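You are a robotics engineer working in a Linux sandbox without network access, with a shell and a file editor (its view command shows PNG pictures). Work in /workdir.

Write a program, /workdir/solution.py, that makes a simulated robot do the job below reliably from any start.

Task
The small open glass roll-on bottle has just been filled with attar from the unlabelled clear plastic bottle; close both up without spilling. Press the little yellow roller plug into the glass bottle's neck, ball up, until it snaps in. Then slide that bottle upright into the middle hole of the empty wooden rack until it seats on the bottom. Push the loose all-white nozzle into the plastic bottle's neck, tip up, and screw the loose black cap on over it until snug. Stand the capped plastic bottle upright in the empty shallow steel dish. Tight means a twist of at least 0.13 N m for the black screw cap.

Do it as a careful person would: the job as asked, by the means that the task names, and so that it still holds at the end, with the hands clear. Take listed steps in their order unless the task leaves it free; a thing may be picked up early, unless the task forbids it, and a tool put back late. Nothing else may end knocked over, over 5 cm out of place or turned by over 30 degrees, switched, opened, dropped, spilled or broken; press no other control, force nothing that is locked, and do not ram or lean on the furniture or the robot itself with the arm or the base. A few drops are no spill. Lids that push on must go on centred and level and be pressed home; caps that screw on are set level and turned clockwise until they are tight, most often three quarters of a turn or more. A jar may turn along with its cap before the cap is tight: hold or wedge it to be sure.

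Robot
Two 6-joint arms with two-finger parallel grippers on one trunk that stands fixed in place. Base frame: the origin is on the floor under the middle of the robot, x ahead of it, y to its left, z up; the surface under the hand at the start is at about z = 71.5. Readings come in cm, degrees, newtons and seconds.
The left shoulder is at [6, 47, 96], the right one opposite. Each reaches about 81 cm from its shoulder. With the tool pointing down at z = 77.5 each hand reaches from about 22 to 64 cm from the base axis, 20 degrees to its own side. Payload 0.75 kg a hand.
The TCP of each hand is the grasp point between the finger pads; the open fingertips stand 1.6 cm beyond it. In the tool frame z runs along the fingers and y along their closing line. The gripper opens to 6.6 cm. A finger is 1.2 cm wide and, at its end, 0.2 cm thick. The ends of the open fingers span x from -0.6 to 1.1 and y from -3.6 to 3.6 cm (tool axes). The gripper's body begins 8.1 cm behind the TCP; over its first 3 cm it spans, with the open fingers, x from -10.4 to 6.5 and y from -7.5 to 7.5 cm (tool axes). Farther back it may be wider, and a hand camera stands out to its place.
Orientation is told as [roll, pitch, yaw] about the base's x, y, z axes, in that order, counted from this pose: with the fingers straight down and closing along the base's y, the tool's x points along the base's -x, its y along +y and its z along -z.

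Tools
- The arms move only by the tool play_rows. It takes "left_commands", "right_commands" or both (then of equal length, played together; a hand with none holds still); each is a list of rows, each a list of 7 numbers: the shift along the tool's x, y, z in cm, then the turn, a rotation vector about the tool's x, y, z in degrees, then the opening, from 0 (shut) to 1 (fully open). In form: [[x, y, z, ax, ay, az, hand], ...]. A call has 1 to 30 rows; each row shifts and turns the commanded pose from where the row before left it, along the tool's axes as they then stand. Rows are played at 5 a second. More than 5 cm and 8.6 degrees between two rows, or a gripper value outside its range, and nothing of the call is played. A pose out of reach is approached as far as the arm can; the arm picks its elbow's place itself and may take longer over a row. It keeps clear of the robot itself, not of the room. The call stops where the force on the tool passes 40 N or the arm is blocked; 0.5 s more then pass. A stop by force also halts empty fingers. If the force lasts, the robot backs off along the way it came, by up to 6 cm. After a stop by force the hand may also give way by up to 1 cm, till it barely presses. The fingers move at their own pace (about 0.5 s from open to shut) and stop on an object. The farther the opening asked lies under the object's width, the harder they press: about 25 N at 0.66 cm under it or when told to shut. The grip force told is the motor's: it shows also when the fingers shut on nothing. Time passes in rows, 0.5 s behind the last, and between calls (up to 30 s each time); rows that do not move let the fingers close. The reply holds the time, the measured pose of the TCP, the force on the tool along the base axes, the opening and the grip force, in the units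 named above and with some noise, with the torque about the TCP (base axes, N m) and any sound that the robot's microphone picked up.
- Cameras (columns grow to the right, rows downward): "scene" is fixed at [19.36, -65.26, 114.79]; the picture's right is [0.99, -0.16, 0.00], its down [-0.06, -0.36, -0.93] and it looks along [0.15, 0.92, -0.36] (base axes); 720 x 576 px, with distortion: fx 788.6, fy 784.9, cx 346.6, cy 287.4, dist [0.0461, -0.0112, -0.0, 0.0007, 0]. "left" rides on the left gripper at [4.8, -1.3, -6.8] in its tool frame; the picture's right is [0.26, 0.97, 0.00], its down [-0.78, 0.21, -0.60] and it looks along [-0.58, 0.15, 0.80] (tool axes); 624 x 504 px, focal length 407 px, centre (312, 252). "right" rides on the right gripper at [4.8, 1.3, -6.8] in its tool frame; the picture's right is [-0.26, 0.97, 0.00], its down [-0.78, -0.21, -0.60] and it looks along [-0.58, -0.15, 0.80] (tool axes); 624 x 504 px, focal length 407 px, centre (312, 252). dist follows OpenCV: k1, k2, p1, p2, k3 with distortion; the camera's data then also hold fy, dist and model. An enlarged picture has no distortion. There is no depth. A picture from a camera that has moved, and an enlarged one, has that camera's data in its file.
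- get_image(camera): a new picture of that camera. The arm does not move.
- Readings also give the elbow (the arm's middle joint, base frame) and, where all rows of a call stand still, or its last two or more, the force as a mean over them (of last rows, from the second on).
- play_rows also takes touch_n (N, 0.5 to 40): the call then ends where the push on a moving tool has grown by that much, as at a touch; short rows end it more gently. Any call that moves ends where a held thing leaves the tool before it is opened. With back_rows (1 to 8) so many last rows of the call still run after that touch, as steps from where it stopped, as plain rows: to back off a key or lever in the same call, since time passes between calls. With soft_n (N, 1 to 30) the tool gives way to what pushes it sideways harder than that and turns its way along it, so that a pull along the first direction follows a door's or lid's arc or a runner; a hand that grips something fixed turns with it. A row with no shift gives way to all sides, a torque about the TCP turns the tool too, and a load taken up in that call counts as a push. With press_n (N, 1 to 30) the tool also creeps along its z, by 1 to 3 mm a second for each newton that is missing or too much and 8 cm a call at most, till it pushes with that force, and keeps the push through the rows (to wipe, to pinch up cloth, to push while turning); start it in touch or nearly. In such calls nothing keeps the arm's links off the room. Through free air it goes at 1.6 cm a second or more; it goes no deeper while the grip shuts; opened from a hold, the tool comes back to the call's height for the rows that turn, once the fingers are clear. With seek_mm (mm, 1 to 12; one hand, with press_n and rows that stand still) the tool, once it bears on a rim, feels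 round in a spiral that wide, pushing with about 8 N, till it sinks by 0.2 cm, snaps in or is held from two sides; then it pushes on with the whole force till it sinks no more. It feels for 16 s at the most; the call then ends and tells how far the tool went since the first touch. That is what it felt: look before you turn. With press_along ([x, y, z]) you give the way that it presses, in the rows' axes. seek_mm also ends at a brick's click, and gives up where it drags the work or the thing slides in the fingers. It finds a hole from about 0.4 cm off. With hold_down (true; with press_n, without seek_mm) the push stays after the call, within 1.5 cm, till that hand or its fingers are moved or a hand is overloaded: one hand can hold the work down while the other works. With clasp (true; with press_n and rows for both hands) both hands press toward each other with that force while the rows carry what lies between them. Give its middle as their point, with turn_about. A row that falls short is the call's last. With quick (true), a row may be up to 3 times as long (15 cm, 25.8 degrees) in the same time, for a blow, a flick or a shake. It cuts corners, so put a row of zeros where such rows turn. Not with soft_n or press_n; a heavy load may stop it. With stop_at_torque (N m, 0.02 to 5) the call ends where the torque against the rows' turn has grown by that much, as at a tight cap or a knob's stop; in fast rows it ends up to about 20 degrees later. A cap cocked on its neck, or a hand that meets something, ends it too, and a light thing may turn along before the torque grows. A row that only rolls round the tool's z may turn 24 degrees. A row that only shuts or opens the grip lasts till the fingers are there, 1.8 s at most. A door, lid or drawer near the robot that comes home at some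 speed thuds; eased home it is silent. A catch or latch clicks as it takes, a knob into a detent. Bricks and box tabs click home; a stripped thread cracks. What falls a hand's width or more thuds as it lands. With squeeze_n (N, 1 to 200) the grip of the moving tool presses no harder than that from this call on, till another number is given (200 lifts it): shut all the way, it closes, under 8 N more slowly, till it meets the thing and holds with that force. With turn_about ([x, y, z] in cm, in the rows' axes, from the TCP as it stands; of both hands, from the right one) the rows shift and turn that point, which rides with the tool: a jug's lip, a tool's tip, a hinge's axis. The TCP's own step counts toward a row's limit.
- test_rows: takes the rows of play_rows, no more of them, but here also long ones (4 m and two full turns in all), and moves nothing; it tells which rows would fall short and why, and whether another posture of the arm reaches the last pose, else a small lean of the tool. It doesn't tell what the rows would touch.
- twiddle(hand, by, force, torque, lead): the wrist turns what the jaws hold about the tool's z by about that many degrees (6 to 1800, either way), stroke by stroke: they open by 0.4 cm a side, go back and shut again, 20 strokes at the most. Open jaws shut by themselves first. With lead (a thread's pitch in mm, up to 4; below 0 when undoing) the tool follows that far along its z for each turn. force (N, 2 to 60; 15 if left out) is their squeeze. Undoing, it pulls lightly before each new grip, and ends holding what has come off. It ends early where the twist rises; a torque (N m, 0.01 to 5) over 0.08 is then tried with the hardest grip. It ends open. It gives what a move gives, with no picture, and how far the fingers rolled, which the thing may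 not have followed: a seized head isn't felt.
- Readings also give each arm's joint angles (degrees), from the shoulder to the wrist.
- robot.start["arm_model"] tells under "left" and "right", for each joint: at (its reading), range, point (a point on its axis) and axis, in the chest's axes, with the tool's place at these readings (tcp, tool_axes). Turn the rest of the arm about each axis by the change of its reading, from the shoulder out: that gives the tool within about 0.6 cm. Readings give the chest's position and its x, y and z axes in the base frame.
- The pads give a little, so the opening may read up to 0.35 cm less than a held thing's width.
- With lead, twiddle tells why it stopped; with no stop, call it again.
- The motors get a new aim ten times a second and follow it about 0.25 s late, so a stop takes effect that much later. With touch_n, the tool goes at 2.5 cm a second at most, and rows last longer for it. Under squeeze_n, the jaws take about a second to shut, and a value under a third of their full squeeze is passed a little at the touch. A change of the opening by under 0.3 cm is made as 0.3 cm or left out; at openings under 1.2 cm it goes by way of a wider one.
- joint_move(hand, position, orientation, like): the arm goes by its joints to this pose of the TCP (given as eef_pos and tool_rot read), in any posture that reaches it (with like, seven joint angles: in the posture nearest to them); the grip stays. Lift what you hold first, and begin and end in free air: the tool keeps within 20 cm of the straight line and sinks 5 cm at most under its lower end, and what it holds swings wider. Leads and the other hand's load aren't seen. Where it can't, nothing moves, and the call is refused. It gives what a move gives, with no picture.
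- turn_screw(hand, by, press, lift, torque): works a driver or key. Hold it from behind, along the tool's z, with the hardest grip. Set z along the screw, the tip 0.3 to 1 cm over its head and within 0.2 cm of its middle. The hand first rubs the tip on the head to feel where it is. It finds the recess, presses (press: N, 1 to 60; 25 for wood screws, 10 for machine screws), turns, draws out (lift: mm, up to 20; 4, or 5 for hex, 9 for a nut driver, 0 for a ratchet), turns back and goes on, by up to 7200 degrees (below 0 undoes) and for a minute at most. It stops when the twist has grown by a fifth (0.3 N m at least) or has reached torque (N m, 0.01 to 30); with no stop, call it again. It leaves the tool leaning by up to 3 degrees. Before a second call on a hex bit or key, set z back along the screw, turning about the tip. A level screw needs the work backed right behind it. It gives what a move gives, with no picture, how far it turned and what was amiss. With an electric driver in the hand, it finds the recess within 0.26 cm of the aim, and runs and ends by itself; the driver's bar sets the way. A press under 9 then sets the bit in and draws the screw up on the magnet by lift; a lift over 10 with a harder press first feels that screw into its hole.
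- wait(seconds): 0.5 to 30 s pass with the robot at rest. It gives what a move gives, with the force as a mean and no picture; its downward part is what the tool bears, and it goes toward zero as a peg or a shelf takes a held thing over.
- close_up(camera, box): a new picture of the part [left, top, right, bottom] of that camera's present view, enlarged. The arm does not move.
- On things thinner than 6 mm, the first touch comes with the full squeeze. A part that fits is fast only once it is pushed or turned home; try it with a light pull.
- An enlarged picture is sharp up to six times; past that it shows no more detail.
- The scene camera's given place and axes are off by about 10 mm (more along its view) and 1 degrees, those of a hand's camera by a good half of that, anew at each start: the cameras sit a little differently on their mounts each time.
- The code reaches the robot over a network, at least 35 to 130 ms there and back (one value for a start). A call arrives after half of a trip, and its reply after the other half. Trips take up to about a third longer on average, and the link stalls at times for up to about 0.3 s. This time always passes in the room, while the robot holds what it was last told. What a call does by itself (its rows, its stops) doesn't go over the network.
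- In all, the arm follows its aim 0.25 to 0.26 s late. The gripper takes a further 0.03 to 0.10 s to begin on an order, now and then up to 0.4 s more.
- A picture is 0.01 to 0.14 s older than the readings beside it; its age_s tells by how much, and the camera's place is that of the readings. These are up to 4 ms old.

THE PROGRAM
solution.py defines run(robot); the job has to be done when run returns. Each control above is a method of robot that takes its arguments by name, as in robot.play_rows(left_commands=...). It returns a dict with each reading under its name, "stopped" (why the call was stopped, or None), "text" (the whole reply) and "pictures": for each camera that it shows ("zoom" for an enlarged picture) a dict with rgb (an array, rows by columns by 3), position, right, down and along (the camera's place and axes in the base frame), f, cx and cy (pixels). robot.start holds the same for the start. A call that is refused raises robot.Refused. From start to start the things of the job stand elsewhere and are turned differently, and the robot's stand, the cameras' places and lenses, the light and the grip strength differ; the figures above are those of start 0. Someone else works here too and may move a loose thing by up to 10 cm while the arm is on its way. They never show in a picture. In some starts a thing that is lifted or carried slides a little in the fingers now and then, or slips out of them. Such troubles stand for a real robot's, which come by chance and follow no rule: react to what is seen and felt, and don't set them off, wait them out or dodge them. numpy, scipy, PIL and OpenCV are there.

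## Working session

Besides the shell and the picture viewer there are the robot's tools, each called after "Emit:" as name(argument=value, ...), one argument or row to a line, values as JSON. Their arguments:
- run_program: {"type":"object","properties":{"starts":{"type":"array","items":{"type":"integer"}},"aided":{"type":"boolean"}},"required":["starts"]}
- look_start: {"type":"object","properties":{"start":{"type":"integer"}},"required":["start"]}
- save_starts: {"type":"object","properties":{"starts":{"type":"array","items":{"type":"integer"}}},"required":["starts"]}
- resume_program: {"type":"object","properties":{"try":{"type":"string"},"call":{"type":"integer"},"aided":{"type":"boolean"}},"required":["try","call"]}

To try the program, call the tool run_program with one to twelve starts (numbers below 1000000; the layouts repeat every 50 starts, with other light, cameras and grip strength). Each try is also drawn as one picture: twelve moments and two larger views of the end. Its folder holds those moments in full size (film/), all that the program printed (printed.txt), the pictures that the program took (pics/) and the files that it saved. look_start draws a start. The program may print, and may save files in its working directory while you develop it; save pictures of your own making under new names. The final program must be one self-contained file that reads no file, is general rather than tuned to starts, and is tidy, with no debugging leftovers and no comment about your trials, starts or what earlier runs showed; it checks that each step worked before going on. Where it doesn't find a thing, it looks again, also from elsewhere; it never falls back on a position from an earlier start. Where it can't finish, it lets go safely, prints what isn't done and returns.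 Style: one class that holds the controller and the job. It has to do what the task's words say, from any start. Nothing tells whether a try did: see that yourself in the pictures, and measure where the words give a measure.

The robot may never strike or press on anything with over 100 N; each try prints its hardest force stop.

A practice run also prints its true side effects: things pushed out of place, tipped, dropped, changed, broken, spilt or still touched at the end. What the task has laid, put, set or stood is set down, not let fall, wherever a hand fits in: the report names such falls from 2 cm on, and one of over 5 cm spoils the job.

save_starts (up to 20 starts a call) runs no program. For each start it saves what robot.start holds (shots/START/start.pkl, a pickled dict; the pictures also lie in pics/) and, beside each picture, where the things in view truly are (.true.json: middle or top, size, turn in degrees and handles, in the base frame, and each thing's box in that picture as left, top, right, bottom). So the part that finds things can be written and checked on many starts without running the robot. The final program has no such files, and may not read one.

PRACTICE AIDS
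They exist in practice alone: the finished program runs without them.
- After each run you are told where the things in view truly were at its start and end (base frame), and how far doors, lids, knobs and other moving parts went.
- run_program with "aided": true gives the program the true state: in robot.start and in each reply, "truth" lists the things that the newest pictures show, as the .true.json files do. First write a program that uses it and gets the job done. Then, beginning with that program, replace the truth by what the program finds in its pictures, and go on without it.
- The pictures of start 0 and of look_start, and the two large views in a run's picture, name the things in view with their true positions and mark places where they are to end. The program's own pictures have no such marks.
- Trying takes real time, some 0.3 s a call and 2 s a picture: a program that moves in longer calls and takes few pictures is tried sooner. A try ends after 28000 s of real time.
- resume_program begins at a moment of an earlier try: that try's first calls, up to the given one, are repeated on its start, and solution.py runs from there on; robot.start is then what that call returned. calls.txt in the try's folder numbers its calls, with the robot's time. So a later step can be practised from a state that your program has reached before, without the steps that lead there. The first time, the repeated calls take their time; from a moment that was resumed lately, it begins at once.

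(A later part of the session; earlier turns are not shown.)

View /workdir/m1.png

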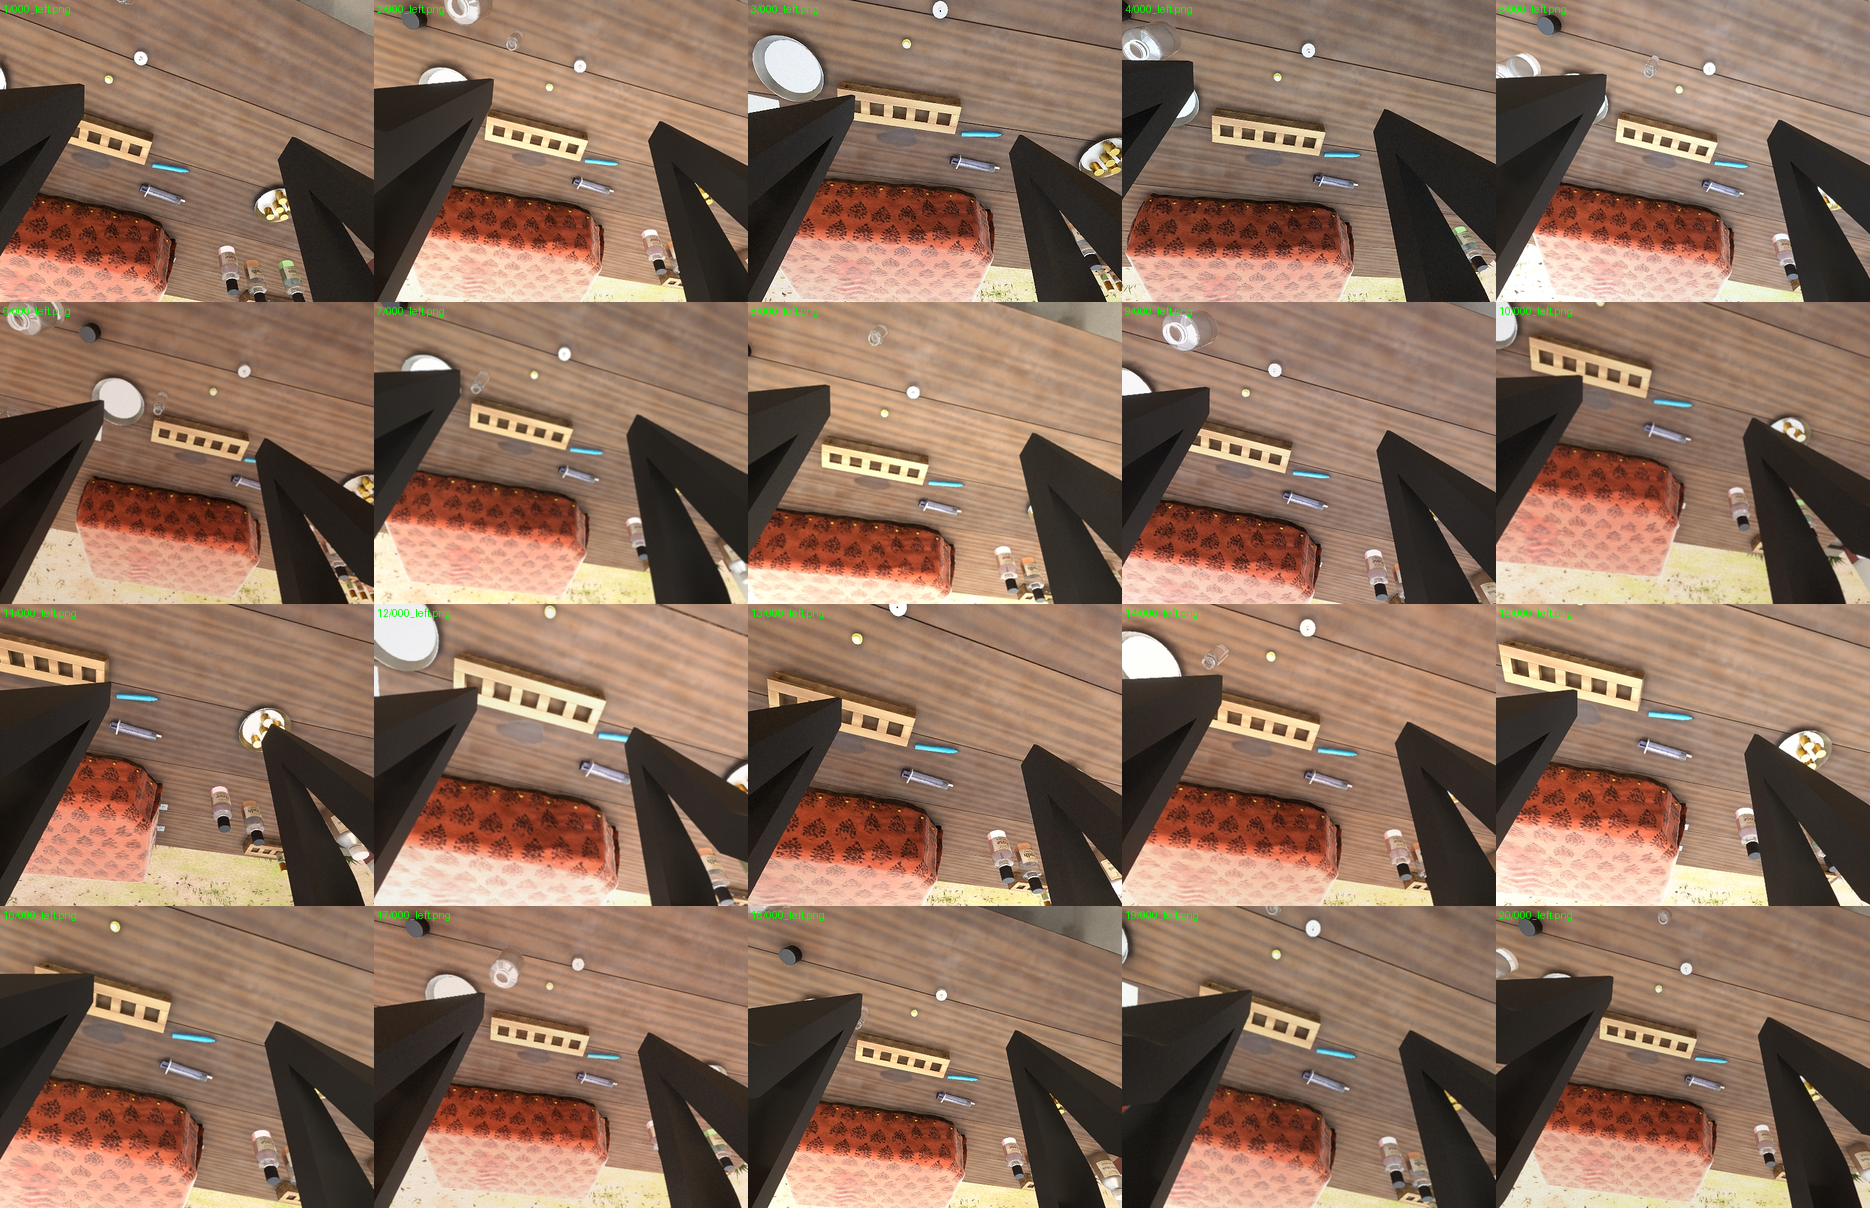

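```bash
cd /workdir && python3 - <<'E'
import pickle,numpy as np
from scipy.spatial.transform import Rotation as Rot
np.set_printoptions(precision=2,suppress=True,linewidth=200)
R0=np.diag([-1.,1.,-1.])
def rot(rpy): return Rot.from_euler('xyz',rpy,degrees=True).as_matrix()@R0
for s in range(0,14):
    d=pickle.load(open(f'shots/{s}/start.pkl','rb'))
    for h in('left','right'):
        p=d['pictures'][h];R=rot(d[h+'_tool_rot']);t=np.array(d[h+'_eef_pos'])
        print(s,h,R.T@(p['position']-t),R.T@p['along'],R.T@p['right'],p['f'],p['cx'],p['cy'],p.get('dist'),p['rgb'].shape,d[h+'_tool_rot'],d[h+'_wrist_force'])
d=pickle.load(open(f'shots/7/start.pkl','rb'));print(d['arm_model'])
E
```

```text
0 left [ 4.74 -1.19 -6.72] [-0.58  0.15  0.8 ] [0.26 0.97 0.  ] 407.1 312.0 252.0 None (504, 624, 3) [0.3, 0.6, -0.1] [0.6, -0.5, 0.1]
0 right [ 4.72  1.23 -6.83] [-0.58 -0.15  0.8 ] [-0.26  0.97  0.  ] 407.1 312.0 252.0 None (504, 624, 3) [-0.6, 0.5, 0.2] [0.7, 0.4, -0.4]
1 left [ 4.64 -1.19 -6.68] [-0.58  0.15  0.8 ] [0.26 0.97 0.  ] 407.1 312.0 252.0 None (504, 624, 3) [0.5, 0.3, -0.1] [0.7, -0.4, 0.6]
1 right [ 4.81  1.11 -6.88] [-0.58 -0.15  0.8 ] [-0.26  0.97  0.  ] 407.1 312.0 252.0 None (504, 624, 3) [-0.6, 0.4, 0.0] [0.5, 1.6, -0.2]
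2 left [ 4.74 -1.31 -6.73] [-0.58  0.15  0.8 ] [ 0.26  0.97 -0.  ] 407.1 312.0 252.0 None (504, 624, 3) [0.5, 0.3, 0.0] [-0.2, -0.3, -1.6]
2 right [ 4.83  1.32 -6.82] [-0.58 -0.15  0.8 ] [-0.26  0.97 -0.  ] 407.1 312.0 252.0 None (504, 624, 3) [-0.6, 0.4, 0.1] [1.1, 0.4, 1.0]
3 left [ 4.79 -1.2  -6.7 ] [-0.58  0.15  0.8 ] [0.26 0.97 0.  ] 407.1 312.0 252.0 None (504, 624, 3) [0.7, 0.5, -0.1] [-0.4, 0.2, 0.2]
3 right [ 4.67  1.2  -6.82] [-0.58 -0.15  0.8 ] [-0.26  0.97 -0.  ] 407.1 312.0 252.0 None (504, 624, 3) [-0.5, 0.5, 0.0] [0.6, 0.6, -1.0]
4 left [ 4.69 -1.26 -6.72] [-0.58  0.15  0.8 ] [0.25 0.97 0.  ] 407.1 312.0 252.0 None (504, 624, 3) [0.7, 0.4, 0.0] [0.8, 0.1, 0.1]
4 right [ 4.84  1.19 -6.85] [-0.58 -0.15  0.8 ] [-0.26  0.97 -0.  ] 407.1 312.0 252.0 None (504, 624, 3) [-0.5, 0.5, 0.1] [0.0, 0.1, -0.3]
5 left [ 4.72 -1.35 -6.68] [-0.58  0.15  0.8 ] [ 0.26  0.97 -0.  ] 407.1 312.0 252.0 None (504, 624, 3) [0.5, 0.2, -0.1] [-0.1, -0.5, 0.4]
5 right [ 4.86  1.31 -6.88] [-0.58 -0.15  0.8 ] [-0.26  0.97  0.  ] 407.1 312.0 252.0 None (504, 624, 3) [-0.6, 0.4, 0.1] [0.9, 0.4, 0.0]
6 left [ 4.78 -1.32 -6.71] [-0.58  0.15  0.8 ] [ 0.26  0.97 -0.  ] 407.1 312.0 252.0 None (504, 624, 3) [0.5, 0.3, 0.0] [0.5, -0.6, -0.1]
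6 right [ 4.77  1.34 -6.79] [-0.58 -0.15  0.8 ] [-0.26  0.97 -0.  ] 407.1 312.0 252.0 None (504, 624, 3) [-0.6, 0.4, 0.1] [0.6, 0.4, 0.1]
7 left [ 4.86 -1.3  -6.68] [-0.58  0.15  0.8 ] [ 0.26  0.97 -0.  ] 407.1 312.0 252.0 None (504, 624, 3) [0.6, 0.4, -0.1] [0.8, 0.4, -0.7]
7 right [ 4.67  1.35 -6.86] [-0.58 -0.15  0.8 ] [-0.26  0.97 -0.  ] 407.1 312.0 252.0 None (504, 624, 3) [-0.4, 0.7, 0.0] [0.3, -0.6, -0.1]
8 left [ 4.68 -1.18 -6.72] [-0.58  0.15  0.8 ] [0.25 0.97 0.  ] 407.1 312.0 252.0 None (504, 624, 3) [0.5, 0.4, 0.0] [-0.1, -0.4, -0.2]
8 right [ 4.76  1.13 -6.86] [-0.58 -0.15  0.8 ] [-0.26  0.97 -0.  ] 407.1 312.0 252.0 None (504, 624, 3) [-0.6, 0.4, 0.0] [-0.6, -0.1, -0.9]
9 left [ 4.79 -1.16 -6.68] [-0.58  0.15  0.8 ] [0.26 0.97 0.  ] 407.1 312.0 252.0 None (504, 624, 3) [0.6, 0.5, 0.0] [-0.2, 1.5, -0.6]
9 right [ 4.65  1.21 -6.88] [-0.58 -0.15  0.8 ] [-0.26  0.97 -0.  ] 407.1 312.0 252.0 None (504, 624, 3) [-0.3, 0.3, 0.1] [0.0, 0.9, -0.1]
10 left [ 4.68 -1.22 -6.72] [-0.58  0.15  0.8 ] [ 0.26  0.97 -0.  ] 407.1 312.0 252.0 None (504, 624, 3) [0.3, 0.3, -0.1] [-0.1, 0.7, -0.5]
10 right [ 4.76  1.18 -6.82] [-0.58 -0.15  0.8 ] [-0.26  0.97  0.  ] 407.1 312.0 252.0 None (504, 624, 3) [-0.6, 0.4, 0.0] [-0.5, 0.2, -0.1]
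11 left [ 4.83 -1.21 -6.69] [-0.58  0.15  0.8 ] [ 0.26  0.97 -0.  ] 407.1 312.0 252.0 None (504, 624, 3) [0.1, 0.5, 0.0] [-1.0, -0.3, -0.6]
11 right [ 4.66  1.26 -6.87] [-0.58 -0.15  0.8 ] [-0.26  0.97 -0.  ] 407.1 312.0 252.0 None (504, 624, 3) [-0.8, 0.5, 0.2] [-0.3, -0.3, 0.3]
12 left [ 4.68 -1.21 -6.69] [-0.58  0.15  0.8 ] [ 0.26  0.97 -0.  ] 407.1 312.0 252.0 None (504, 624, 3) [0.5, 0.6, -0.1] [0.4, 0.4, 0.2]
12 right [ 4.79  1.13 -6.85] [-0.58 -0.15  0.8 ] [-0.26  0.97 -0.  ] 407.1 312.0 252.0 None (504, 624, 3) [-0.6, 0.4, 0.1] [1.7, 0.9, -0.5]
13 left [ 4.83 -1.28 -6.67] [-0.58  0.15  0.8 ] [0.26 0.97 0.  ] 407.1 312.0 252.0 None (504, 624, 3) [0.6, 0.5, -0.1] [-0.2, 0.3, -0.3]
13 right [ 4.68  1.35 -6.85] [-0.58 -0.15  0.8 ] [-0.25  0.97 -0.  ] 407.1 312.0 252.0 None (504, 624, 3) [-0.5, 0.6, 0.0] [0.8, 0.9, 0.1]
{'left': {'at': [59.8, 10.64, 0.0, 72.23, 0.06, 97.91, 59.65], 'range': [[-175.0, 175.0], [-104.0, 70.0], [0.0, 0.0], [2.0, 178.0], [-175.0, 175.0], [-105.0, 126.0], [-175.0, 175.0]], 'point': [[6.0, 47.0, -4.8], [6.0, 47.0, 0.0], [6.0, 47.0, 0.0], [11.73, 37.15, 28.38], [21.71, 20.0, 30.87], [26.7, 11.43, 32.11], [26.62, 11.54, 21.64]], 'axis': [[0.0, 0.0, -1.0], [0.8643, 0.503, 0.0], [0.0, 0.0, 0.0], [0.8643, 0.503, 0.0], [-0.4991, 0.8576, -0.1241], [0.8644, 0.5029, -0.001], [0.0077, -0.0113, 0.9999]], 'slides': [False, False, False, False, False, False, False], 'tcp': [26.56, 11.65, 12.14], 'tool_axes': [[-1.0, 0.002, 0.007], [0.002, 0.9999, 0.0112], [-0.0069, 0.0112, -0.9999]]}, 'right': {'at': [42.06, 13.45, 0.0, 84.08, 0.18, 83.25, 41.99], 'range': [[-175.0, 175.0], [-104.0, 70.0], [0.0, 0.0], [2.0, 178.0], [-175.0, 175.0], [-105.0, 126.0], [-175.0, 175.0]], 'point': [[6.0, -47.0, -4.81], [6.0, -47.0, 0.0], [6.0, -47.0, 0.0], [15.48, -38.45, 27.79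], [30.2, -25.16, 25.17], [37.56, -18.52, 23.86], [37.43, -18.59, 13.39]], 'axis': [[0.0, 0.0, 1.0], [-0.6699, 0.7424, 0.0], [0.0, 0.0, 0.0], [-0.6699, 0.7424, 0.0], [0.736, 0.6642, -0.1311], [-0.6696, 0.7427, 0.0031], [-0.0122, -0.0069, -0.9999]], 'slides': [False, False, False, False, False, False, False], 'tcp': [37.32, -18.66, 3.89], 'tool_axes': [[-0.9999, 0.0, 0.0114], [-0.0001, 1.0, -0.0069], [-0.0114, -0.0069, -0.9999]]}}
```

```bash
mkdir -p /workdir/dev && cd /workdir && cat > dev/lib.py <<'E'
import numpy as np, pickle, json
from scipy.spatial.transform import Rotation as Rot
np.set_printoptions(precision=2,suppress=True,linewidth=200)
R0=np.diag([-1.,1.,-1.])
J6=[0,1,3,4,5,6]
def rot(rpy): return Rot.from_euler('xyz',rpy,degrees=True).as_matrix()@R0
def rpy(R): return Rot.from_matrix(R@R0.T).as_euler('xyz',degrees=True)
def rv(v): return Rot.from_rotvec(v).as_matrix()
def logR(R): return Rot.from_matrix(R).as_rotvec()
def unit(v): v=np.asarray(v,float); return v/np.linalg.norm(v)
def ortho(M):
    u,_,vt=np.linalg.svd(M); return u@vt
class Chain:
    def __init__(s,start,h):
        m=start['arm_model'][h]; c=np.array(start['chest position'])
        c=np.array([0,0,96.0])
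        s.at=np.radians(np.array(m['at'])[J6]); s.pt=np.array(m['point'])[J6]+c
        s.ax=np.array([unit(a) for a in np.array(m['axis'])[J6]])
        s.tcp=np.array(m['tcp'])+c; s.R=ortho(np.array(m['tool_axes']).T)
        s.lim=np.radians(np.array(m['range'])[J6])
    def fk(s,q,full=False):
        R=np.eye(3);t=np.zeros(3);P=[];A=[]
        for i in range(6):
            P.append(R@s.pt[i]+t);A.append(R@s.ax[i])
            Ri=rv(s.ax[i]*(q[i]-s.at[i]))
            t=t+R@(s.pt[i]-Ri@s.pt[i]);R=R@Ri
        p=R@s.tcp+t
        if not full: return p,R@s.R
        P=np.array(P);A=np.array(A)
        return p,R@s.R,np.vstack([np.cross(A,p-P).T,A.T]),P,A
    def ik(s,p,R,q):
        q=np.array(q,float)
        for _ in range(60):
            pp,RR,J,_,_=s.fk(q,True)
            e=np.r_[p-pp,logR(R@RR.T)*20];J=J*np.r_[1,1,1,20,20,20][:,None]
            if np.abs(e).max()<1e-4: break
            d=np.linalg.solve(J.T@J+1e-2*np.eye(6),J.T@e)
            q+=d*min(1,0.3/np.abs(d).max())
        return q,np.linalg.norm(e)
def joints(r,h): return np.radians(np.array(r[h+'_joint angles'])[J6])
def pose(r,h): return np.array(r[h+'_eef_pos']),rot(r[h+'_tool_rot'])
def camR(p): return ortho(np.array([p['right'],p['down'],p['along']]).T)
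def rows_to(p0,Ra,p,R,g,step=3,rstep=8,n=None):
    r=logR(Ra.T@R)
    if n is None: n=max(1,int(np.ceil(max(np.linalg.norm(p-p0)/step,np.degrees(np.linalg.norm(r))/rstep))))
    rows=[];Rc=Ra
    for i in range(n):
        rows.append([float(x) for x in list(Rc.T@((p-p0)/n))+list(np.degrees(r/n))+[g]]);Rc=Rc@rv(r/n)
    return rows
class Dev:
    def __init__(s,robot):
        s.robot=robot;st=robot.start;s.log=[];s.r=st
        s.ch={h:Chain(st,h) for h in('left','right')} if 'arm_model' in st else None
        s.cmd={h:[np.array(st[h+'_eef_pos']),R0.copy()] for h in('left','right')}
        s.g={'left':1.,'right':1.}
        s.T={t['name']:t for t in st.get('truth',[])}
    def rec(s,kind,r,**kw):
        if 'time' in r: s.r=r
        s.log.append(dict(kind=kind,r=r,cmd={h:[a.copy() for a in v] for h,v in s.cmd.items()},last={k:v for k,v in s.r.items() if k!='pictures'},**kw))
        return r
    def go(s,h,p,R,g=None,step=3,rstep=8,n=None,hold=0,v=True,**kw):
        p=np.array(p,float)
        if g is not None: s.g[h]=g
        rows=rows_to(*s.cmd[h],p,R,s.g[h],step,rstep,n)+[[0,0,0,0,0,0,s.g[h]]]*hold
        for i in range(0,len(rows),30):
            r=s.robot.play_rows(**{h+'_commands':rows[i:i+30]},**kw)
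        s.cmd[h]=[p,R]
        s.rec('go',r,h=h)
        if v: print('go',h,p,rpy(R).round(1),'->',r[h+'_eef_pos'],r[h+'_tool_rot'],r[h+'_wrist_force'],r[h+'_grip_width'],r['time'],r['stopped'])
        return r
    def jm(s,h,p,R,**kw):
        r=s.robot.joint_move(hand=h,position=[float(x) for x in p],orientation=[float(x) for x in rpy(R)],**kw)
        s.cmd[h]=[np.array(p,float),R]; s.rec('jm',r,h=h)
        print('jm',h,np.array(p),rpy(R).round(1),'->',r[h+'_eef_pos'],r[h+'_tool_rot'],r[h+'_wrist_force'],r['time'],r['stopped'])
        return r
    def wait(s,t=0.5): return s.rec('wait',s.robot.wait(seconds=t))
    def pic(s,c): return s.rec('pic',s.robot.get_image(camera=c),h=c)['pictures'][c]
    def zoom(s,c,box): return s.rec('zoom',s.robot.close_up(camera=c,box=[int(b) for b in box]),h=c)['pictures']['zoom']
    def save(s): pickle.dump(dict(start=s.robot.start,log=s.log),open('log.pkl','wb'))
def tilt(yaw,lean=0,az=None):
    """tool yawed by yaw, fingers leaning by lean towards azimuth az (default: yaw)."""
    az=yaw if az is None else az
    a=np.radians(az)
    return rv(np.array([np.sin(a),-np.cos(a),0])*np.radians(lean))@rot([0,0,yaw])
def project(pic,P,pos=None,R=None):
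    R=camR(pic) if R is None else R; pos=np.array(pic['position']) if pos is None else pos
    c=(np.asarray(P,float)-pos)@R
    return np.stack([pic['cx']+pic['f']*c[...,0]/c[...,2],pic['cy']+pic['f']*c[...,1]/c[...,2]],-1)
E
cat > solution.py <<'E'
import sys; sys.path.insert(0,'/workdir/dev')
from lib import *
def run(robot):
    d=Dev(robot)
    rack=np.array(d.T['bottle rack']['centre'])
    rng=np.random.default_rng(1)
    park={'left':[30,38,100],'right':[30,-38,100]}
    for h in ('right','left'):
        d.jm(h,park[h],R0)
    for h in ('left','right'):
        sg=1 if h=='left' else -1
        q=joints(d.r,h);k=0
        while k<22:
            p=np.array([rng.uniform(26,48),sg*rng.uniform(-8,22),rng.uniform(87,100)])
            yaw=rng.uniform(-100,100)
            R=tilt(yaw,rng.uniform(0,40) if k%2 else rng.uniform(0,5),rng.uniform(-180,180))
            cam=p+R@np.array([4.8,-sg*1.3,-6.8]);al=R@unit([-0.58,sg*0.15,0.8]);ri=R@unit([sg*.26,.97,0]);dn=np.cross(al,ri)
            c=rack-cam;u=407*(c@ri)/(c@al);v=407*(c@dn)/(c@al)
            if c@al<0 or abs(u)>60 or not -170<v<40: continue
            q1,e=d.ch[h].ik(p,R,q)
            if e>0.01 or q1[2]<0.5 or abs(q1[3])>1.0 or q1[4]<0.3 or abs(q1[5])>2.8: continue
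            body=np.array([p+R@np.array([x,y,-8.1]) for x in(-10.4,6.5) for y in(-7.5,7.5)])
            if body[:,0].min()<18 or body[:,2].min()<87 or (p-20*R[:,2])[0]<18: continue
            q=q1;k+=1
            d.go(h,p,R,hold=2)
            d.wait()
            d.pic(h)
        for g in(0.5,0.3,0.15,0,1):
            d.go(h,*d.cmd[h],g=g,hold=2);d.pic(h)
        d.go(h,park[h],R0)
    d.save()
E
```

```text
(no output)
```

Emit:
run_program(
  starts=[2,0],
  aided=true,
)

```text
start 2: the program ran to its end; ended at 195 s after 156 calls; force stops 0; side effects: none; picture: runs/005_start2/film.png
truly, at the start (base frame, cm): roller plug middle [38.0, 11.0, 72.3], turned -90.0 degrees; roll-on bottle middle [31.4, 4.3, 74.8], turned -174.0 degrees; third rack hole top [48.0, 11.0, 72.3], turned -90.0 degrees; plain plastic bottle middle [28.3, -2.3, 76.1], turned 171.0 degrees; steel drip dish middle [44.1, -6.0, 72.4], turned 89.0 degrees; black screw cap middle [33.0, -11.0, 72.8], turned -90.0 degrees; white nozzle middle [33.0, 15.0, 72.6], turned -90.0 degrees; tester card middle [53.0, -14.0, 71.5], turned -95.0 degrees; small glass beaker middle [54.0, -28.0, 74.4], turned -90.0 degrees; bottle rack middle [48.0, 11.0, 73.0], turned -90.0 degrees; small steel funnel middle [64.0, -23.5, 73.5], turned -90.0 degrees
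truly, at the end (base frame, cm): roller plug middle [38.0, 11.0, 72.3], turned -90.0 degrees; roll-on bottle middle [31.4, 4.3, 74.8], turned -174.0 degrees; third rack hole top [48.0, 11.0, 72.3], turned -90.0 degrees; plain plastic bottle middle [28.3, -2.3, 76.1], turned 171.0 degrees; steel drip dish middle [44.1, -6.0, 72.4], turned 89.0 degrees; tester card middle [31.0, -50.0, 71.5], turned -90.0 degrees; gold cap middle [50.0, 50.2, 73.0], turned -90.0 degrees; white nozzle middle [33.0, 15.0, 72.6], turned -90.0 degrees; small glass beaker middle [54.0, -28.0, 74.4], turned -90.0 degrees; gold cap middle [51.0, 53.1, 73.0], turned -90.0 degrees; felt pen middle [51.4, 26.1, 71.9], turned 8.0 degrees; gold cap middle [52.5, 51.0, 73.0], turned -90.0 degrees; sponge middle [56.0, -39.5, 72.8]; steel cap dish middle [52.5, 51.0, 72.3], turned -90.0 degrees; black screw cap middle [33.0, -11.0, 72.8], turned -90.0 degrees; gold cap middle [55.0, 50.2, 73.0], turned -90.0 degrees
truly, parts that move: kitchen scale tare button slides from 0 (shut) to 2 (open) mm: -0 at the start, -0 to -0 on the way, -0 at the end; syringe plunger slides from 0 (shut) to 58 (open) mm: -0 at the start, -0 to -0 on the way, -0 at the end; atomiser button slides from 0 (shut) to 6 (open) mm: -0 at the start, -0 to -0 on the way, -0 at the end
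9] [ 3.3  1.  59.4] -> [35.73, -1.87, 92.49] [3.3, 2.0, 59.2] [-8.2, -12.2, -1.3] 6.61 130.0 None
go right [40.28  1.96 96.68] [ 13.7  31.8 -92.7] -> [40.26, 1.78, 93.81] [11.7, 29.0, -93.7] [10.9, 14.6, -2.1] 6.61 136.5 None
go right [32.91  2.   93.13] [ 4.1  2.2 48.4] -> [32.94, 1.79, 92.37] [4.0, 3.5, 48.0] [-17.0, -31.7, -6.8] 6.61 142.6 None
go right [43.95  0.12 88.4 ] [ -1.7 -13.8  96.2] -> [43.57, -0.07, 87.72] [-1.0, -13.0, 96.1] [-10.2, -10.4, 2.1] 6.61 146.4 None
go right [38.73 -3.84 96.61] [ 0.4  0.2 61. ] -> [38.68, -3.94, 93.35] [0.9, 3.8, 61.2] [-0.7, -1.4, -9.6] 6.61 149.8 None
go right [32.52  3.44 97.6 ] [-5.6 -9.2 52.3] -> [32.45, 3.12, 95.32] [-6.1, -6.1, 52.5] [-6.2, -14.5, -6.7] 6.61 152.9 None
go right [ 40.41 -10.45  97.57] [-0.2 -1.6 88.9] -> [40.38, -10.25, 95.32] [1.5, 0.3, 88.8] [18.0, 20.0, 1.4] 6.61 156.8 None
go right [ 37.94 -16.8   99.9 ] [-18.2  -7.3  96.9] -> [37.69, -16.66, 98.2] [-16.0, -5.8, 96.3] [13.1, 14.6, 3.7] 6.61 159.8 None
go right [34.83 -4.97 97.18] [-1.9 -4.3 80.4] -> [34.88, -5.21, 96.53] [-1.8, -3.3, 80.3] [-13.6, -20.9, -7.7] 6.61 163.1 None
go right [30.4  -4.13 96.93] [26.4  2.9 11.5] -> [30.27, -4.15, 94.77] [24.5, 4.5, 12.0] [13.0, 17.4, -0.1] 6.61 167.4 None
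go right [ 42.83 -12.08  95.39] [-2.7 -3.9 94.7] -> [42.28, -12.24, 94.73] [-1.4, -3.0, 94.4] [-15.8, -14.4, -2.8] 6.61 172.0 None
go right [33.68 -5.8  95.75] [  3.2 -14.8  62.7] -> [33.65, -6.1, 93.72] [3.5, -12.0, 62.4] [11.9, 14.7, -1.2] 6.61 175.3 None
go right [41.83 -7.95 94.96] [ 0.8 -0.9 89.7] -> [41.42, -8.07, 94.28] [1.4, -0.2, 89.5] [-19.9, -20.6, -6.1] 6.61 178.6 None
go right [44.32 -9.25 90.86] [ 27.7 -28.5  64.9] -> [43.99, -9.47, 88.96] [28.7, -26.2, 64.6] [18.0, 10.1, -1.0] 6.61 182.2 None
go right [44.32 -9.25 90.86] [ 27.7 -28.5  64.9] -> [43.98, -9.47, 88.91] [28.8, -26.3, 64.3] [17.6, 10.5, -1.7] 3.31 185.1 None
go right [44.32 -9.25 90.86] [ 27.7 -28.5  64.9] -> [43.97, -9.51, 88.91] [28.8, -26.3, 64.4] [11.4, 6.4, -1.9] 2.0 186.7 None
go right [44.32 -9.25 90.86] [ 27.7 -28.5  64.9] -> [43.98, -9.51, 88.94] [28.7, -26.5, 64.5] [8.9, 6.2, -2.4] 0.99 188.3 None
go right [44.32 -9.25 90.86] [ 27.7 -28.5  64.9] -> [43.99, -9.55, 88.93] [28.7, -26.3, 64.3] [10.4, 5.9, -1.9] 0.0 189.9 None
go right [44.32 -9.25 90.86] [ 27.7 -28.5  64.9] -> [44.03, -9.61, 88.91] [28.5, -26.2, 64.5] [-3.7, -1.0, -4.4] 6.61 191.7 None
go right [ 30. -38. 100.] [0. 0. 0.] -> [30.0, -37.83, 99.59] [-0.4, 1.0, 0.3] [14.1, 5.7, 2.3] 6.61 194.9 None

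start 0: the program ran to its end; ended at 167 s after 156 calls; force stops 0; side effects: none; picture: runs/005_start0/film.png
truly, at the start (base frame, cm): roller plug middle [43.0, 11.0, 72.3], turned -90.0 degrees; roll-on bottle middle [44.4, 16.1, 74.8], turned 35.0 degrees; third rack hole top [53.0, 11.0, 72.3], turned -90.0 degrees; plain plastic bottle middle [30.7, 6.2, 76.1], turned 74.0 degrees; steel drip dish middle [49.5, -6.0, 72.4], turned -90.0 degrees; black screw cap middle [38.0, -11.0, 72.8], turned -90.0 degrees; white nozzle middle [38.0, 15.0, 72.6], turned -90.0 degrees; bottle rack middle [53.0, 11.0, 73.0], turned -90.0 degrees; tester card middle [58.0, -14.0, 71.5], turned -95.0 degrees; felt pen middle [56.4, 26.1, 71.9], turned 8.0 degrees; syringe middle [63.5, 27.2, 72.4], turned -96.0 degrees; syringe plunger middle [63.4, 25.4, 72.4], slid to -0.0 (shut 0.0, open 5.8); gold cap middle [55.0, 50.2, 73.0], turned -90.0 degrees; small glass beaker middle [59.0, -28.0, 74.4], turned -90.0 degrees; gold cap middle [57.5, 51.0, 73.0], turned -90.0 degrees; gold cap middle [56.0, 53.1, 73.0], turned -90.0 degrees
truly, at the end (base frame, cm): roller plug middle [43.0, 11.0, 72.3], turned -90.0 degrees; roll-on bottle middle [44.4, 16.1, 74.8], turned 35.0 degrees; third rack hole top [53.0, 11.0, 72.3], turned -90.0 degrees; plain plastic bottle middle [30.7, 6.2, 76.1], turned 74.0 degrees; steel drip dish middle [49.5, -6.0, 72.4], turned -90.0 degrees; tester card middle [36.0, -50.0, 71.5], turned -90.0 degrees; white nozzle middle [38.0, 15.0, 72.6], turned -90.0 degrees; gold cap middle [55.0, 50.2, 73.0], turned -90.0 degrees; black screw cap middle [38.0, -11.0, 72.8], turned -90.0 degrees; small glass beaker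 middle [59.0, -28.0, 74.4], turned -90.0 degrees; gold cap middle [56.0, 53.1, 73.0], turned -90.0 degrees; felt pen middle [56.4, 26.1, 71.9], turned 8.0 degrees; gold cap middle [57.5, 51.0, 73.0], turned -90.0 degrees; sponge middle [61.0, -39.5, 72.8]; steel cap dish middle [57.5, 51.0, 72.3], turned -90.0 degrees; gold cap middle [59.0, 53.1, 73.0], turned -90.0 degrees
truly, parts that move: syringe plunger slides from 0 (shut) to 58 (open) mm: -0 at the start, -0 to -0 on the way, -0 at the end; kitchen scale tare button slides from 0 (shut) to 2 (open) mm: -0 at the start, -0 to -0 on the way, -0 at the end
[40.11 -8.21 98.29] [ 1.2 -1.6 61. ] -> [40.16, -8.49, 97.66] [1.3, -0.7, 61.1] [-14.8, -17.0, -5.9] 6.6 116.2 None
go right [38.73 -3.84 96.61] [ 3.5  1.8 61.1] -> [38.63, -4.03, 96.08] [3.3, 2.6, 61.4] [-17.5, -22.2, -7.8] 6.6 118.7 None
go right [ 40.41 -10.45  97.57] [-0.2 -1.6 88.9] -> [40.28, -10.67, 95.53] [1.7, 0.6, 88.8] [15.9, 17.6, 2.5] 6.6 121.7 None
go right [ 37.94 -16.8   99.9 ] [-18.2  -7.3  96.9] -> [37.84, -16.74, 98.36] [-16.1, -6.1, 96.6] [10.7, 10.4, 2.5] 6.6 124.3 None
go right [41.27 -6.65 99.31] [-1.6 -2.6 58.3] -> [41.37, -6.8, 98.48] [-1.5, -1.9, 58.3] [-17.3, -19.1, -7.3] 6.6 127.6 None
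go right [ 42.83 -12.08  95.39] [-24.1 -30.7 101.3] -> [42.6, -12.01, 93.45] [-21.7, -29.2, 100.2] [11.2, 10.4, -1.4] 6.6 131.3 None
go right [ 45.89 -10.61  97.4 ] [-3.7 -1.9 92.4] -> [45.86, -10.78, 96.6] [-2.9, -1.4, 92.6] [-17.3, -17.0, -5.7] 6.6 134.4 None
go right [40.8  -0.97 89.49] [ -8.9 -15.   58.2] -> [40.68, -1.25, 88.94] [-8.7, -14.2, 58.3] [2.6, 3.3, 4.6] 6.6 137.5 None
go right [36.49  0.22 96.9 ] [ 2.1 -1.2 59.8] -> [36.47, 0.04, 95.99] [2.1, -0.2, 59.6] [-16.4, -24.3, -7.7] 6.6 140.2 None
go right [41.   -4.19 87.51] [-23.7  -6.5  87.3] -> [40.66, -4.55, 84.8] [-22.3, -4.0, 87.2] [11.7, 18.0, -3.7] 6.6 143.3 None
go right [42.34 -8.83 99.15] [ 0.4  0.8 65.6] -> [42.28, -9.18, 98.48] [0.2, 1.7, 66.0] [-17.5, -18.3, -8.1] 6.6 146.3 None
go right [33.62  5.16 89.27] [-35.8  -0.8  76.5] -> [33.46, 4.84, 88.3] [-35.5, 0.4, 76.7] [-6.1, -24.3, 0.2] 6.6 149.8 None
go right [40.47 -2.1  94.57] [ 0.5 -0.4 48.3] -> [40.36, -2.14, 92.39] [0.2, 1.8, 48.7] [-9.2, -9.9, -6.9] 6.6 153.1 None
go right [44.21 -7.81 92.94] [ 27.1 -15.1  37.5] -> [43.84, -8.05, 90.44] [27.0, -12.2, 37.7] [17.1, 12.3, -1.9] 6.6 156.0 None
go right [44.21 -7.81 92.94] [ 27.1 -15.1  37.5] -> [43.84, -8.06, 90.48] [26.9, -12.3, 37.7] [7.9, 4.7, -4.2] 3.3 158.4 None
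go right [44.21 -7.81 92.94] [ 27.1 -15.1  37.5] -> [43.85, -8.04, 90.54] [26.9, -12.3, 37.7] [6.4, 4.2, -4.6] 2.0 159.8 None
go right [44.21 -7.81 92.94] [ 27.1 -15.1  37.5] -> [43.86, -8.04, 90.58] [26.9, -12.4, 37.7] [8.6, 5.8, -3.2] 1.0 161.2 None
go right [44.21 -7.81 92.94] [ 27.1 -15.1  37.5] -> [43.87, -8.06, 90.59] [26.9, -12.4, 37.7] [8.8, 6.0, -3.7] 0.0 162.7 None
go right [44.21 -7.81 92.94] [ 27.1 -15.1  37.5] -> [43.84, -8.07, 90.63] [26.9, -12.4, 37.8] [8.6, 6.3, -3.2] 6.57 164.3 None
go right [ 30. -38. 100.] [0. 0. 0.] -> [30.23, -37.8, 99.5] [-0.1, 0.8, 0.5] [10.4, 5.3, 1.4] 6.57 167.3 None
```

```bash
cd /workdir && head -8 runs/005_start2/printed.txt; cat > dev/a1.py <<'E'
import sys; sys.path.insert(0,'/workdir/dev')
from lib import *
D=pickle.load(open(sys.argv[1]+'/log.pkl','rb'));st=D['start']
for h in('left',):
    ch=Chain(st,h);qp=joints(st,h);A=[];B=[]
    for e in D['log']:
        if e['kind']=='wait' and abs(e['cmd'][h][0][1])<37:
            r=e['r'];q=joints(r,h);p,R=pose(r,h)
            pf,Rf,J,_,_=ch.fk(q,True)
            qm,_=ch.ik(p,R,q);qc,_=ch.ik(*e['cmd'][h],q)
            J=J.copy();J[:3]/=100
            tau=J.T@np.r_[r[h+'_mean force'],r[h+'_moment']]
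            print('fkerr',pf-p,'dq',np.degrees(q-qp).round(0),'cmd-q',np.degrees(qc-qm),'tau',tau)
            qp=q;A.append(np.degrees(qc-qm));B.append(tau)
    A=np.array(A);B=np.array(B)
    for i in range(6): print(i,np.polyfit(A[:,i],B[:,i],1),np.corrcoef(A[:,i],B[:,i])[0,1])
E
python3 dev/a1.py runs/005_start2
```

```text
jm right [ 30 -38 100] [0. 0. 0.] -> [30.08, -37.85, 99.43] [-0.6, 1.4, -0.1] [13.8, 7.3, 4.0] 1.9 None
jm left [ 30  38 100] [0. 0. 0.] -> [30.06, 37.85, 99.46] [0.6, 1.3, -0.2] [11.7, -6.1, 3.3] 3.7 None
go left [47.16 13.74 94.04] [ -0.4   0.7 -44.6] -> [46.97, 14.13, 93.28] [-0.5, 1.8, -44.3] [-19.5, 16.4, -5.0] 6.61 6.9 None
go left [38.9  17.19 96.44] [ -6.5 -16.8 -26. ] -> [38.93, 17.3, 94.67] [-5.7, -14.5, -26.4] [13.9, -10.6, 0.5] 6.61 10.1 None
go left [41.17  7.01 88.  ] [-0.8  0.7 -2.3] -> [41.1, 7.32, 87.27] [-0.1, 0.9, -2.5] [-15.3, 17.1, -2.0] 6.61 13.4 None
go left [39.76 12.81 93.78] [ -4.7  15.1 -38.8] -> [39.38, 12.93, 91.51] [-4.1, 18.0, -38.6] [-3.9, 4.0, -7.4] 6.61 16.7 None
go left [30.43 21.65 96.86] [ -0.8  -3.1 -28. ] -> [30.31, 21.7, 95.68] [-0.4, -1.0, -27.9] [12.3, -10.6, 1.7] 6.61 20.1 None
go left [33.98 14.82 87.34] [  0.6 -14.9 -10.7] -> [33.72, 15.23, 86.87] [1.3, -14.1, -10.8] [-5.5, 9.3, 2.8] 6.61 23.4 None
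fkerr [-0.01  0.01 -0.05] dq [-21.  27. -18.   0.  -8. -66.] cmd-q [ 0.17 -0.13 -1.21  0.05  0.31 -0.06] tau [-0.08  2.66  6.35 -0.09  4.37  0.02]
fkerr [0.02 0.01 0.06] dq [  3. -29.  44.   2. -33.  19.] cmd-q [ 0.07 -2.25 -0.04  0.12 -0.09  0.17] tau [-0.57  0.15 -4.58 -0.01 -2.84  0.06]
fkerr [ 0.04  0.   -0.03] dq [  7.  31. -37.  -2.  22.  33.] cmd-q [ 0.02 -0.34 -0.79  0.35  0.47  0.14] tau [-0.07  2.3   6.14 -0.25  4.07 -0.09]
fkerr [ 0.   -0.03 -0.04] dq [ -5.  -0.  -6.   5.  23. -40.] cmd-q [-0.31 -2.4  -0.49  0.26  0.01 -0.41] tau [ 0.37  3.18  2.24 -0.13 -0.04  0.01]
fkerr [ 0.03  0.02 -0.03] dq [  3. -40.  51.  -6. -30.  13.] cmd-q [ 0.   -1.8  -0.14 -0.17 -0.22 -0.08] tau [-0.27 -0.13 -4.52 -0.04 -2.64  0.  ]
fkerr [0.02 0.05 0.03] dq [  8.  15.  -1. -14. -22.  34.] cmd-q [ 0.06 -0.25 -0.51 -0.11 -0.23  0.09] tau [-0.74  0.4   3.92  0.23  2.55  0.08]
fkerr [0.01 0.06 0.05] dq [-15.  15. -40.  17.  32. -56.] cmd-q [-0.13 -0.13 -1.27  0.12  0.55 -0.13] tau [ 0.4   0.16  2.34 -0.04  2.04 -0.01]
fkerr [ 0.    0.01 -0.02] dq [ 10.  -4.  21.  -2. -13.  30.] cmd-q [ 0.01 -2.28 -0.4   0.08  0.06 -0.06] tau [-0.14  0.36 -4.24 -0.02 -3.06 -0.01]
fkerr [-0.    0.01 -0.01] dq [ 8. -1. -8. -3.  9. 31.] cmd-q [-0.16 -2.47 -0.54  0.19  0.23  0.02] tau [-0.28  3.4   2.24  0.05 -0.2  -0.03]
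fkerr [-0.02  0.02 -0.03] dq [  6.  31. -51. -24.  20.  93.] cmd-q [ 0.02 -0.82 -0.3  -0.03  0.02  0.02] tau [-0.14 -1.76 -0.97 -0.21  0.02 -0.06]
fkerr [ 0.01  0.01 -0.03] dq [  0. -16.  27.  24. -11. -82.] cmd-q [ 0.14 -2.53 -0.72  0.06  0.5  -0.24] tau [ 0.11  1.31 -2.22 -0.06 -3.03  0.03]
fkerr [-0.01  0.03 -0.02] dq [-10.  -3.   7.  -8. -10.  29.] cmd-q [ 0.09 -2.43 -0.14 -0.27 -0.19  0.28] tau [ 1.1  -1.19 -5.87  0.05 -4.43  0.01]
fkerr [-0.02  0.05 -0.04] dq [ -14.  -18.   39.   10.  -19. -125.] cmd-q [-0.03 -2.39  0.19  0.08 -0.28  0.08] tau [ 0.4   0.22 -4.62  0.07 -2.85 -0.01]
fkerr [-0.02 -0.    0.03] dq [-11. -10.  13.  46.  -5.  28.] cmd-q [-0.11 -2.08  0.17  0.44 -0.13  0.06] tau [-1.31  0.75 -3.84  0.52 -2.33 -0.13]
fkerr [-0.01  0.01 -0.02] dq [ 31.   9. -36. -46.  32.  46.] cmd-q [ 0.22 -0.56 -0.29  0.05 -0.09  0.14] tau [-0.29  1.66  5.5  -0.02  3.14 -0.  ]
fkerr [0.01 0.04 0.01] dq [-27.   6. -11.   9.   8. -40.] cmd-q [-0.14 -0.76 -0.14  0.23  0.13 -0.28] tau [ 0.95  1.78  5.56 -0.22  3.5   0.01]
fkerr [-0.01  0.03 -0.04] dq [ 10.  -1.   5. -12.  -1. -31.] cmd-q [ 0.3  -2.55  0.16 -0.19 -0.44 -0.1 ] tau [-0.04 -0.63 -5.4  -0.01 -3.76  0.04]
fkerr [ 0.02  0.03 -0.01] dq [ -8.  -3.  18.   7. -24. -36.] cmd-q [-0.31 -2.21 -0.08  0.56 -0.2  -0.42] tau [ 0.06 -0.27 -5.    0.08 -3.18  0.  ]
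fkerr [ 0.01 -0.03  0.04] dq [ 6. -1.  4. -4.  6. 46.] cmd-q [ 0.29 -2.16  0.32  0.09  0.02  0.63] tau [-0.34 -0.19 -4.06 -0.04 -3.07  0.03]
fkerr [-0.    0.02  0.01] dq [  6.  -8.  18.  27. -38.  52.] cmd-q [ 0.1  -2.28  0.36  0.86 -0.71 -0.28] tau [-0.8   0.63 -3.59  0.06 -1.89 -0.13]
fkerr [ 0.01  0.04 -0.04] dq [ -1.  22. -48. -25.  47.   2.] cmd-q [-0.02 -0.4  -0.84  0.2   0.21 -0.05] tau [0.3  2.26 6.09 0.06 3.99 0.03]
fkerr [-0.01 -0.   -0.05] dq [ 14.  22. -35. -10.  14.  61.] cmd-q [ 0.06 -1.07  0.17 -0.13 -0.14  0.36] tau [-1.32  3.8   6.31 -0.01  5.84 -0.05]
0 [-0.76 -0.11] -0.2054300357401926
1 [0.39 1.55] 0.24051894274682076
2 [-5.79 -1.82] -0.5725400310384227
3 [ 0.1  -0.02] 0.16169316668346492
4 [ 4.3  -0.13] 0.40713140525650104
5 [ 0.01 -0.01] 0.053784299476405485
```

```bash
cd /workdir && cat > dev/a2.py <<'E'
import sys; sys.path.insert(0,'/workdir/dev')
from lib import *
import cv2
D=pickle.load(open(sys.argv[1]+'/log.pkl','rb'));st=D['start']
T={t['name']:t for t in st['truth']}
ims=[]
for e in [e for e in D['log'] if e['kind']=='pic'][0::5][:12]:
    p=e['r']['pictures'][e['h']];im=p['rgb'].copy()
    c=np.array(T['bottle rack']['centre'])
    P=np.array([[c[0]+a*2.6,c[1]+b*9.6,74.6] for a,b in((1,1),(1,-1),(-1,-1),(-1,1))])
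    cv2.polylines(im,[project(p,P).astype(np.int32)],True,(0,255,0))
    for n,t in T.items():
        if 'centre' in t and 'foot_top_z' in t:
            u=project(p,[t['centre'][0],t['centre'][1],t['foot_top_z'][1]]);
            if abs(u).max()<2000: cv2.circle(im,tuple(int(a) for a in u),3,(0,255,0),-1)
    ims.append(cv2.resize(im,None,fx=.75,fy=.75,interpolation=cv2.INTER_AREA))
while len(ims)%4: ims.append(ims[0]*0)
cv2.imwrite('m1.png',np.vstack([np.hstack(ims[i:i+4]) for i in range(0,len(ims),4)])[...,::-1])
E
python3 dev/a2.py runs/005_start2
```

```text
(no output)
```

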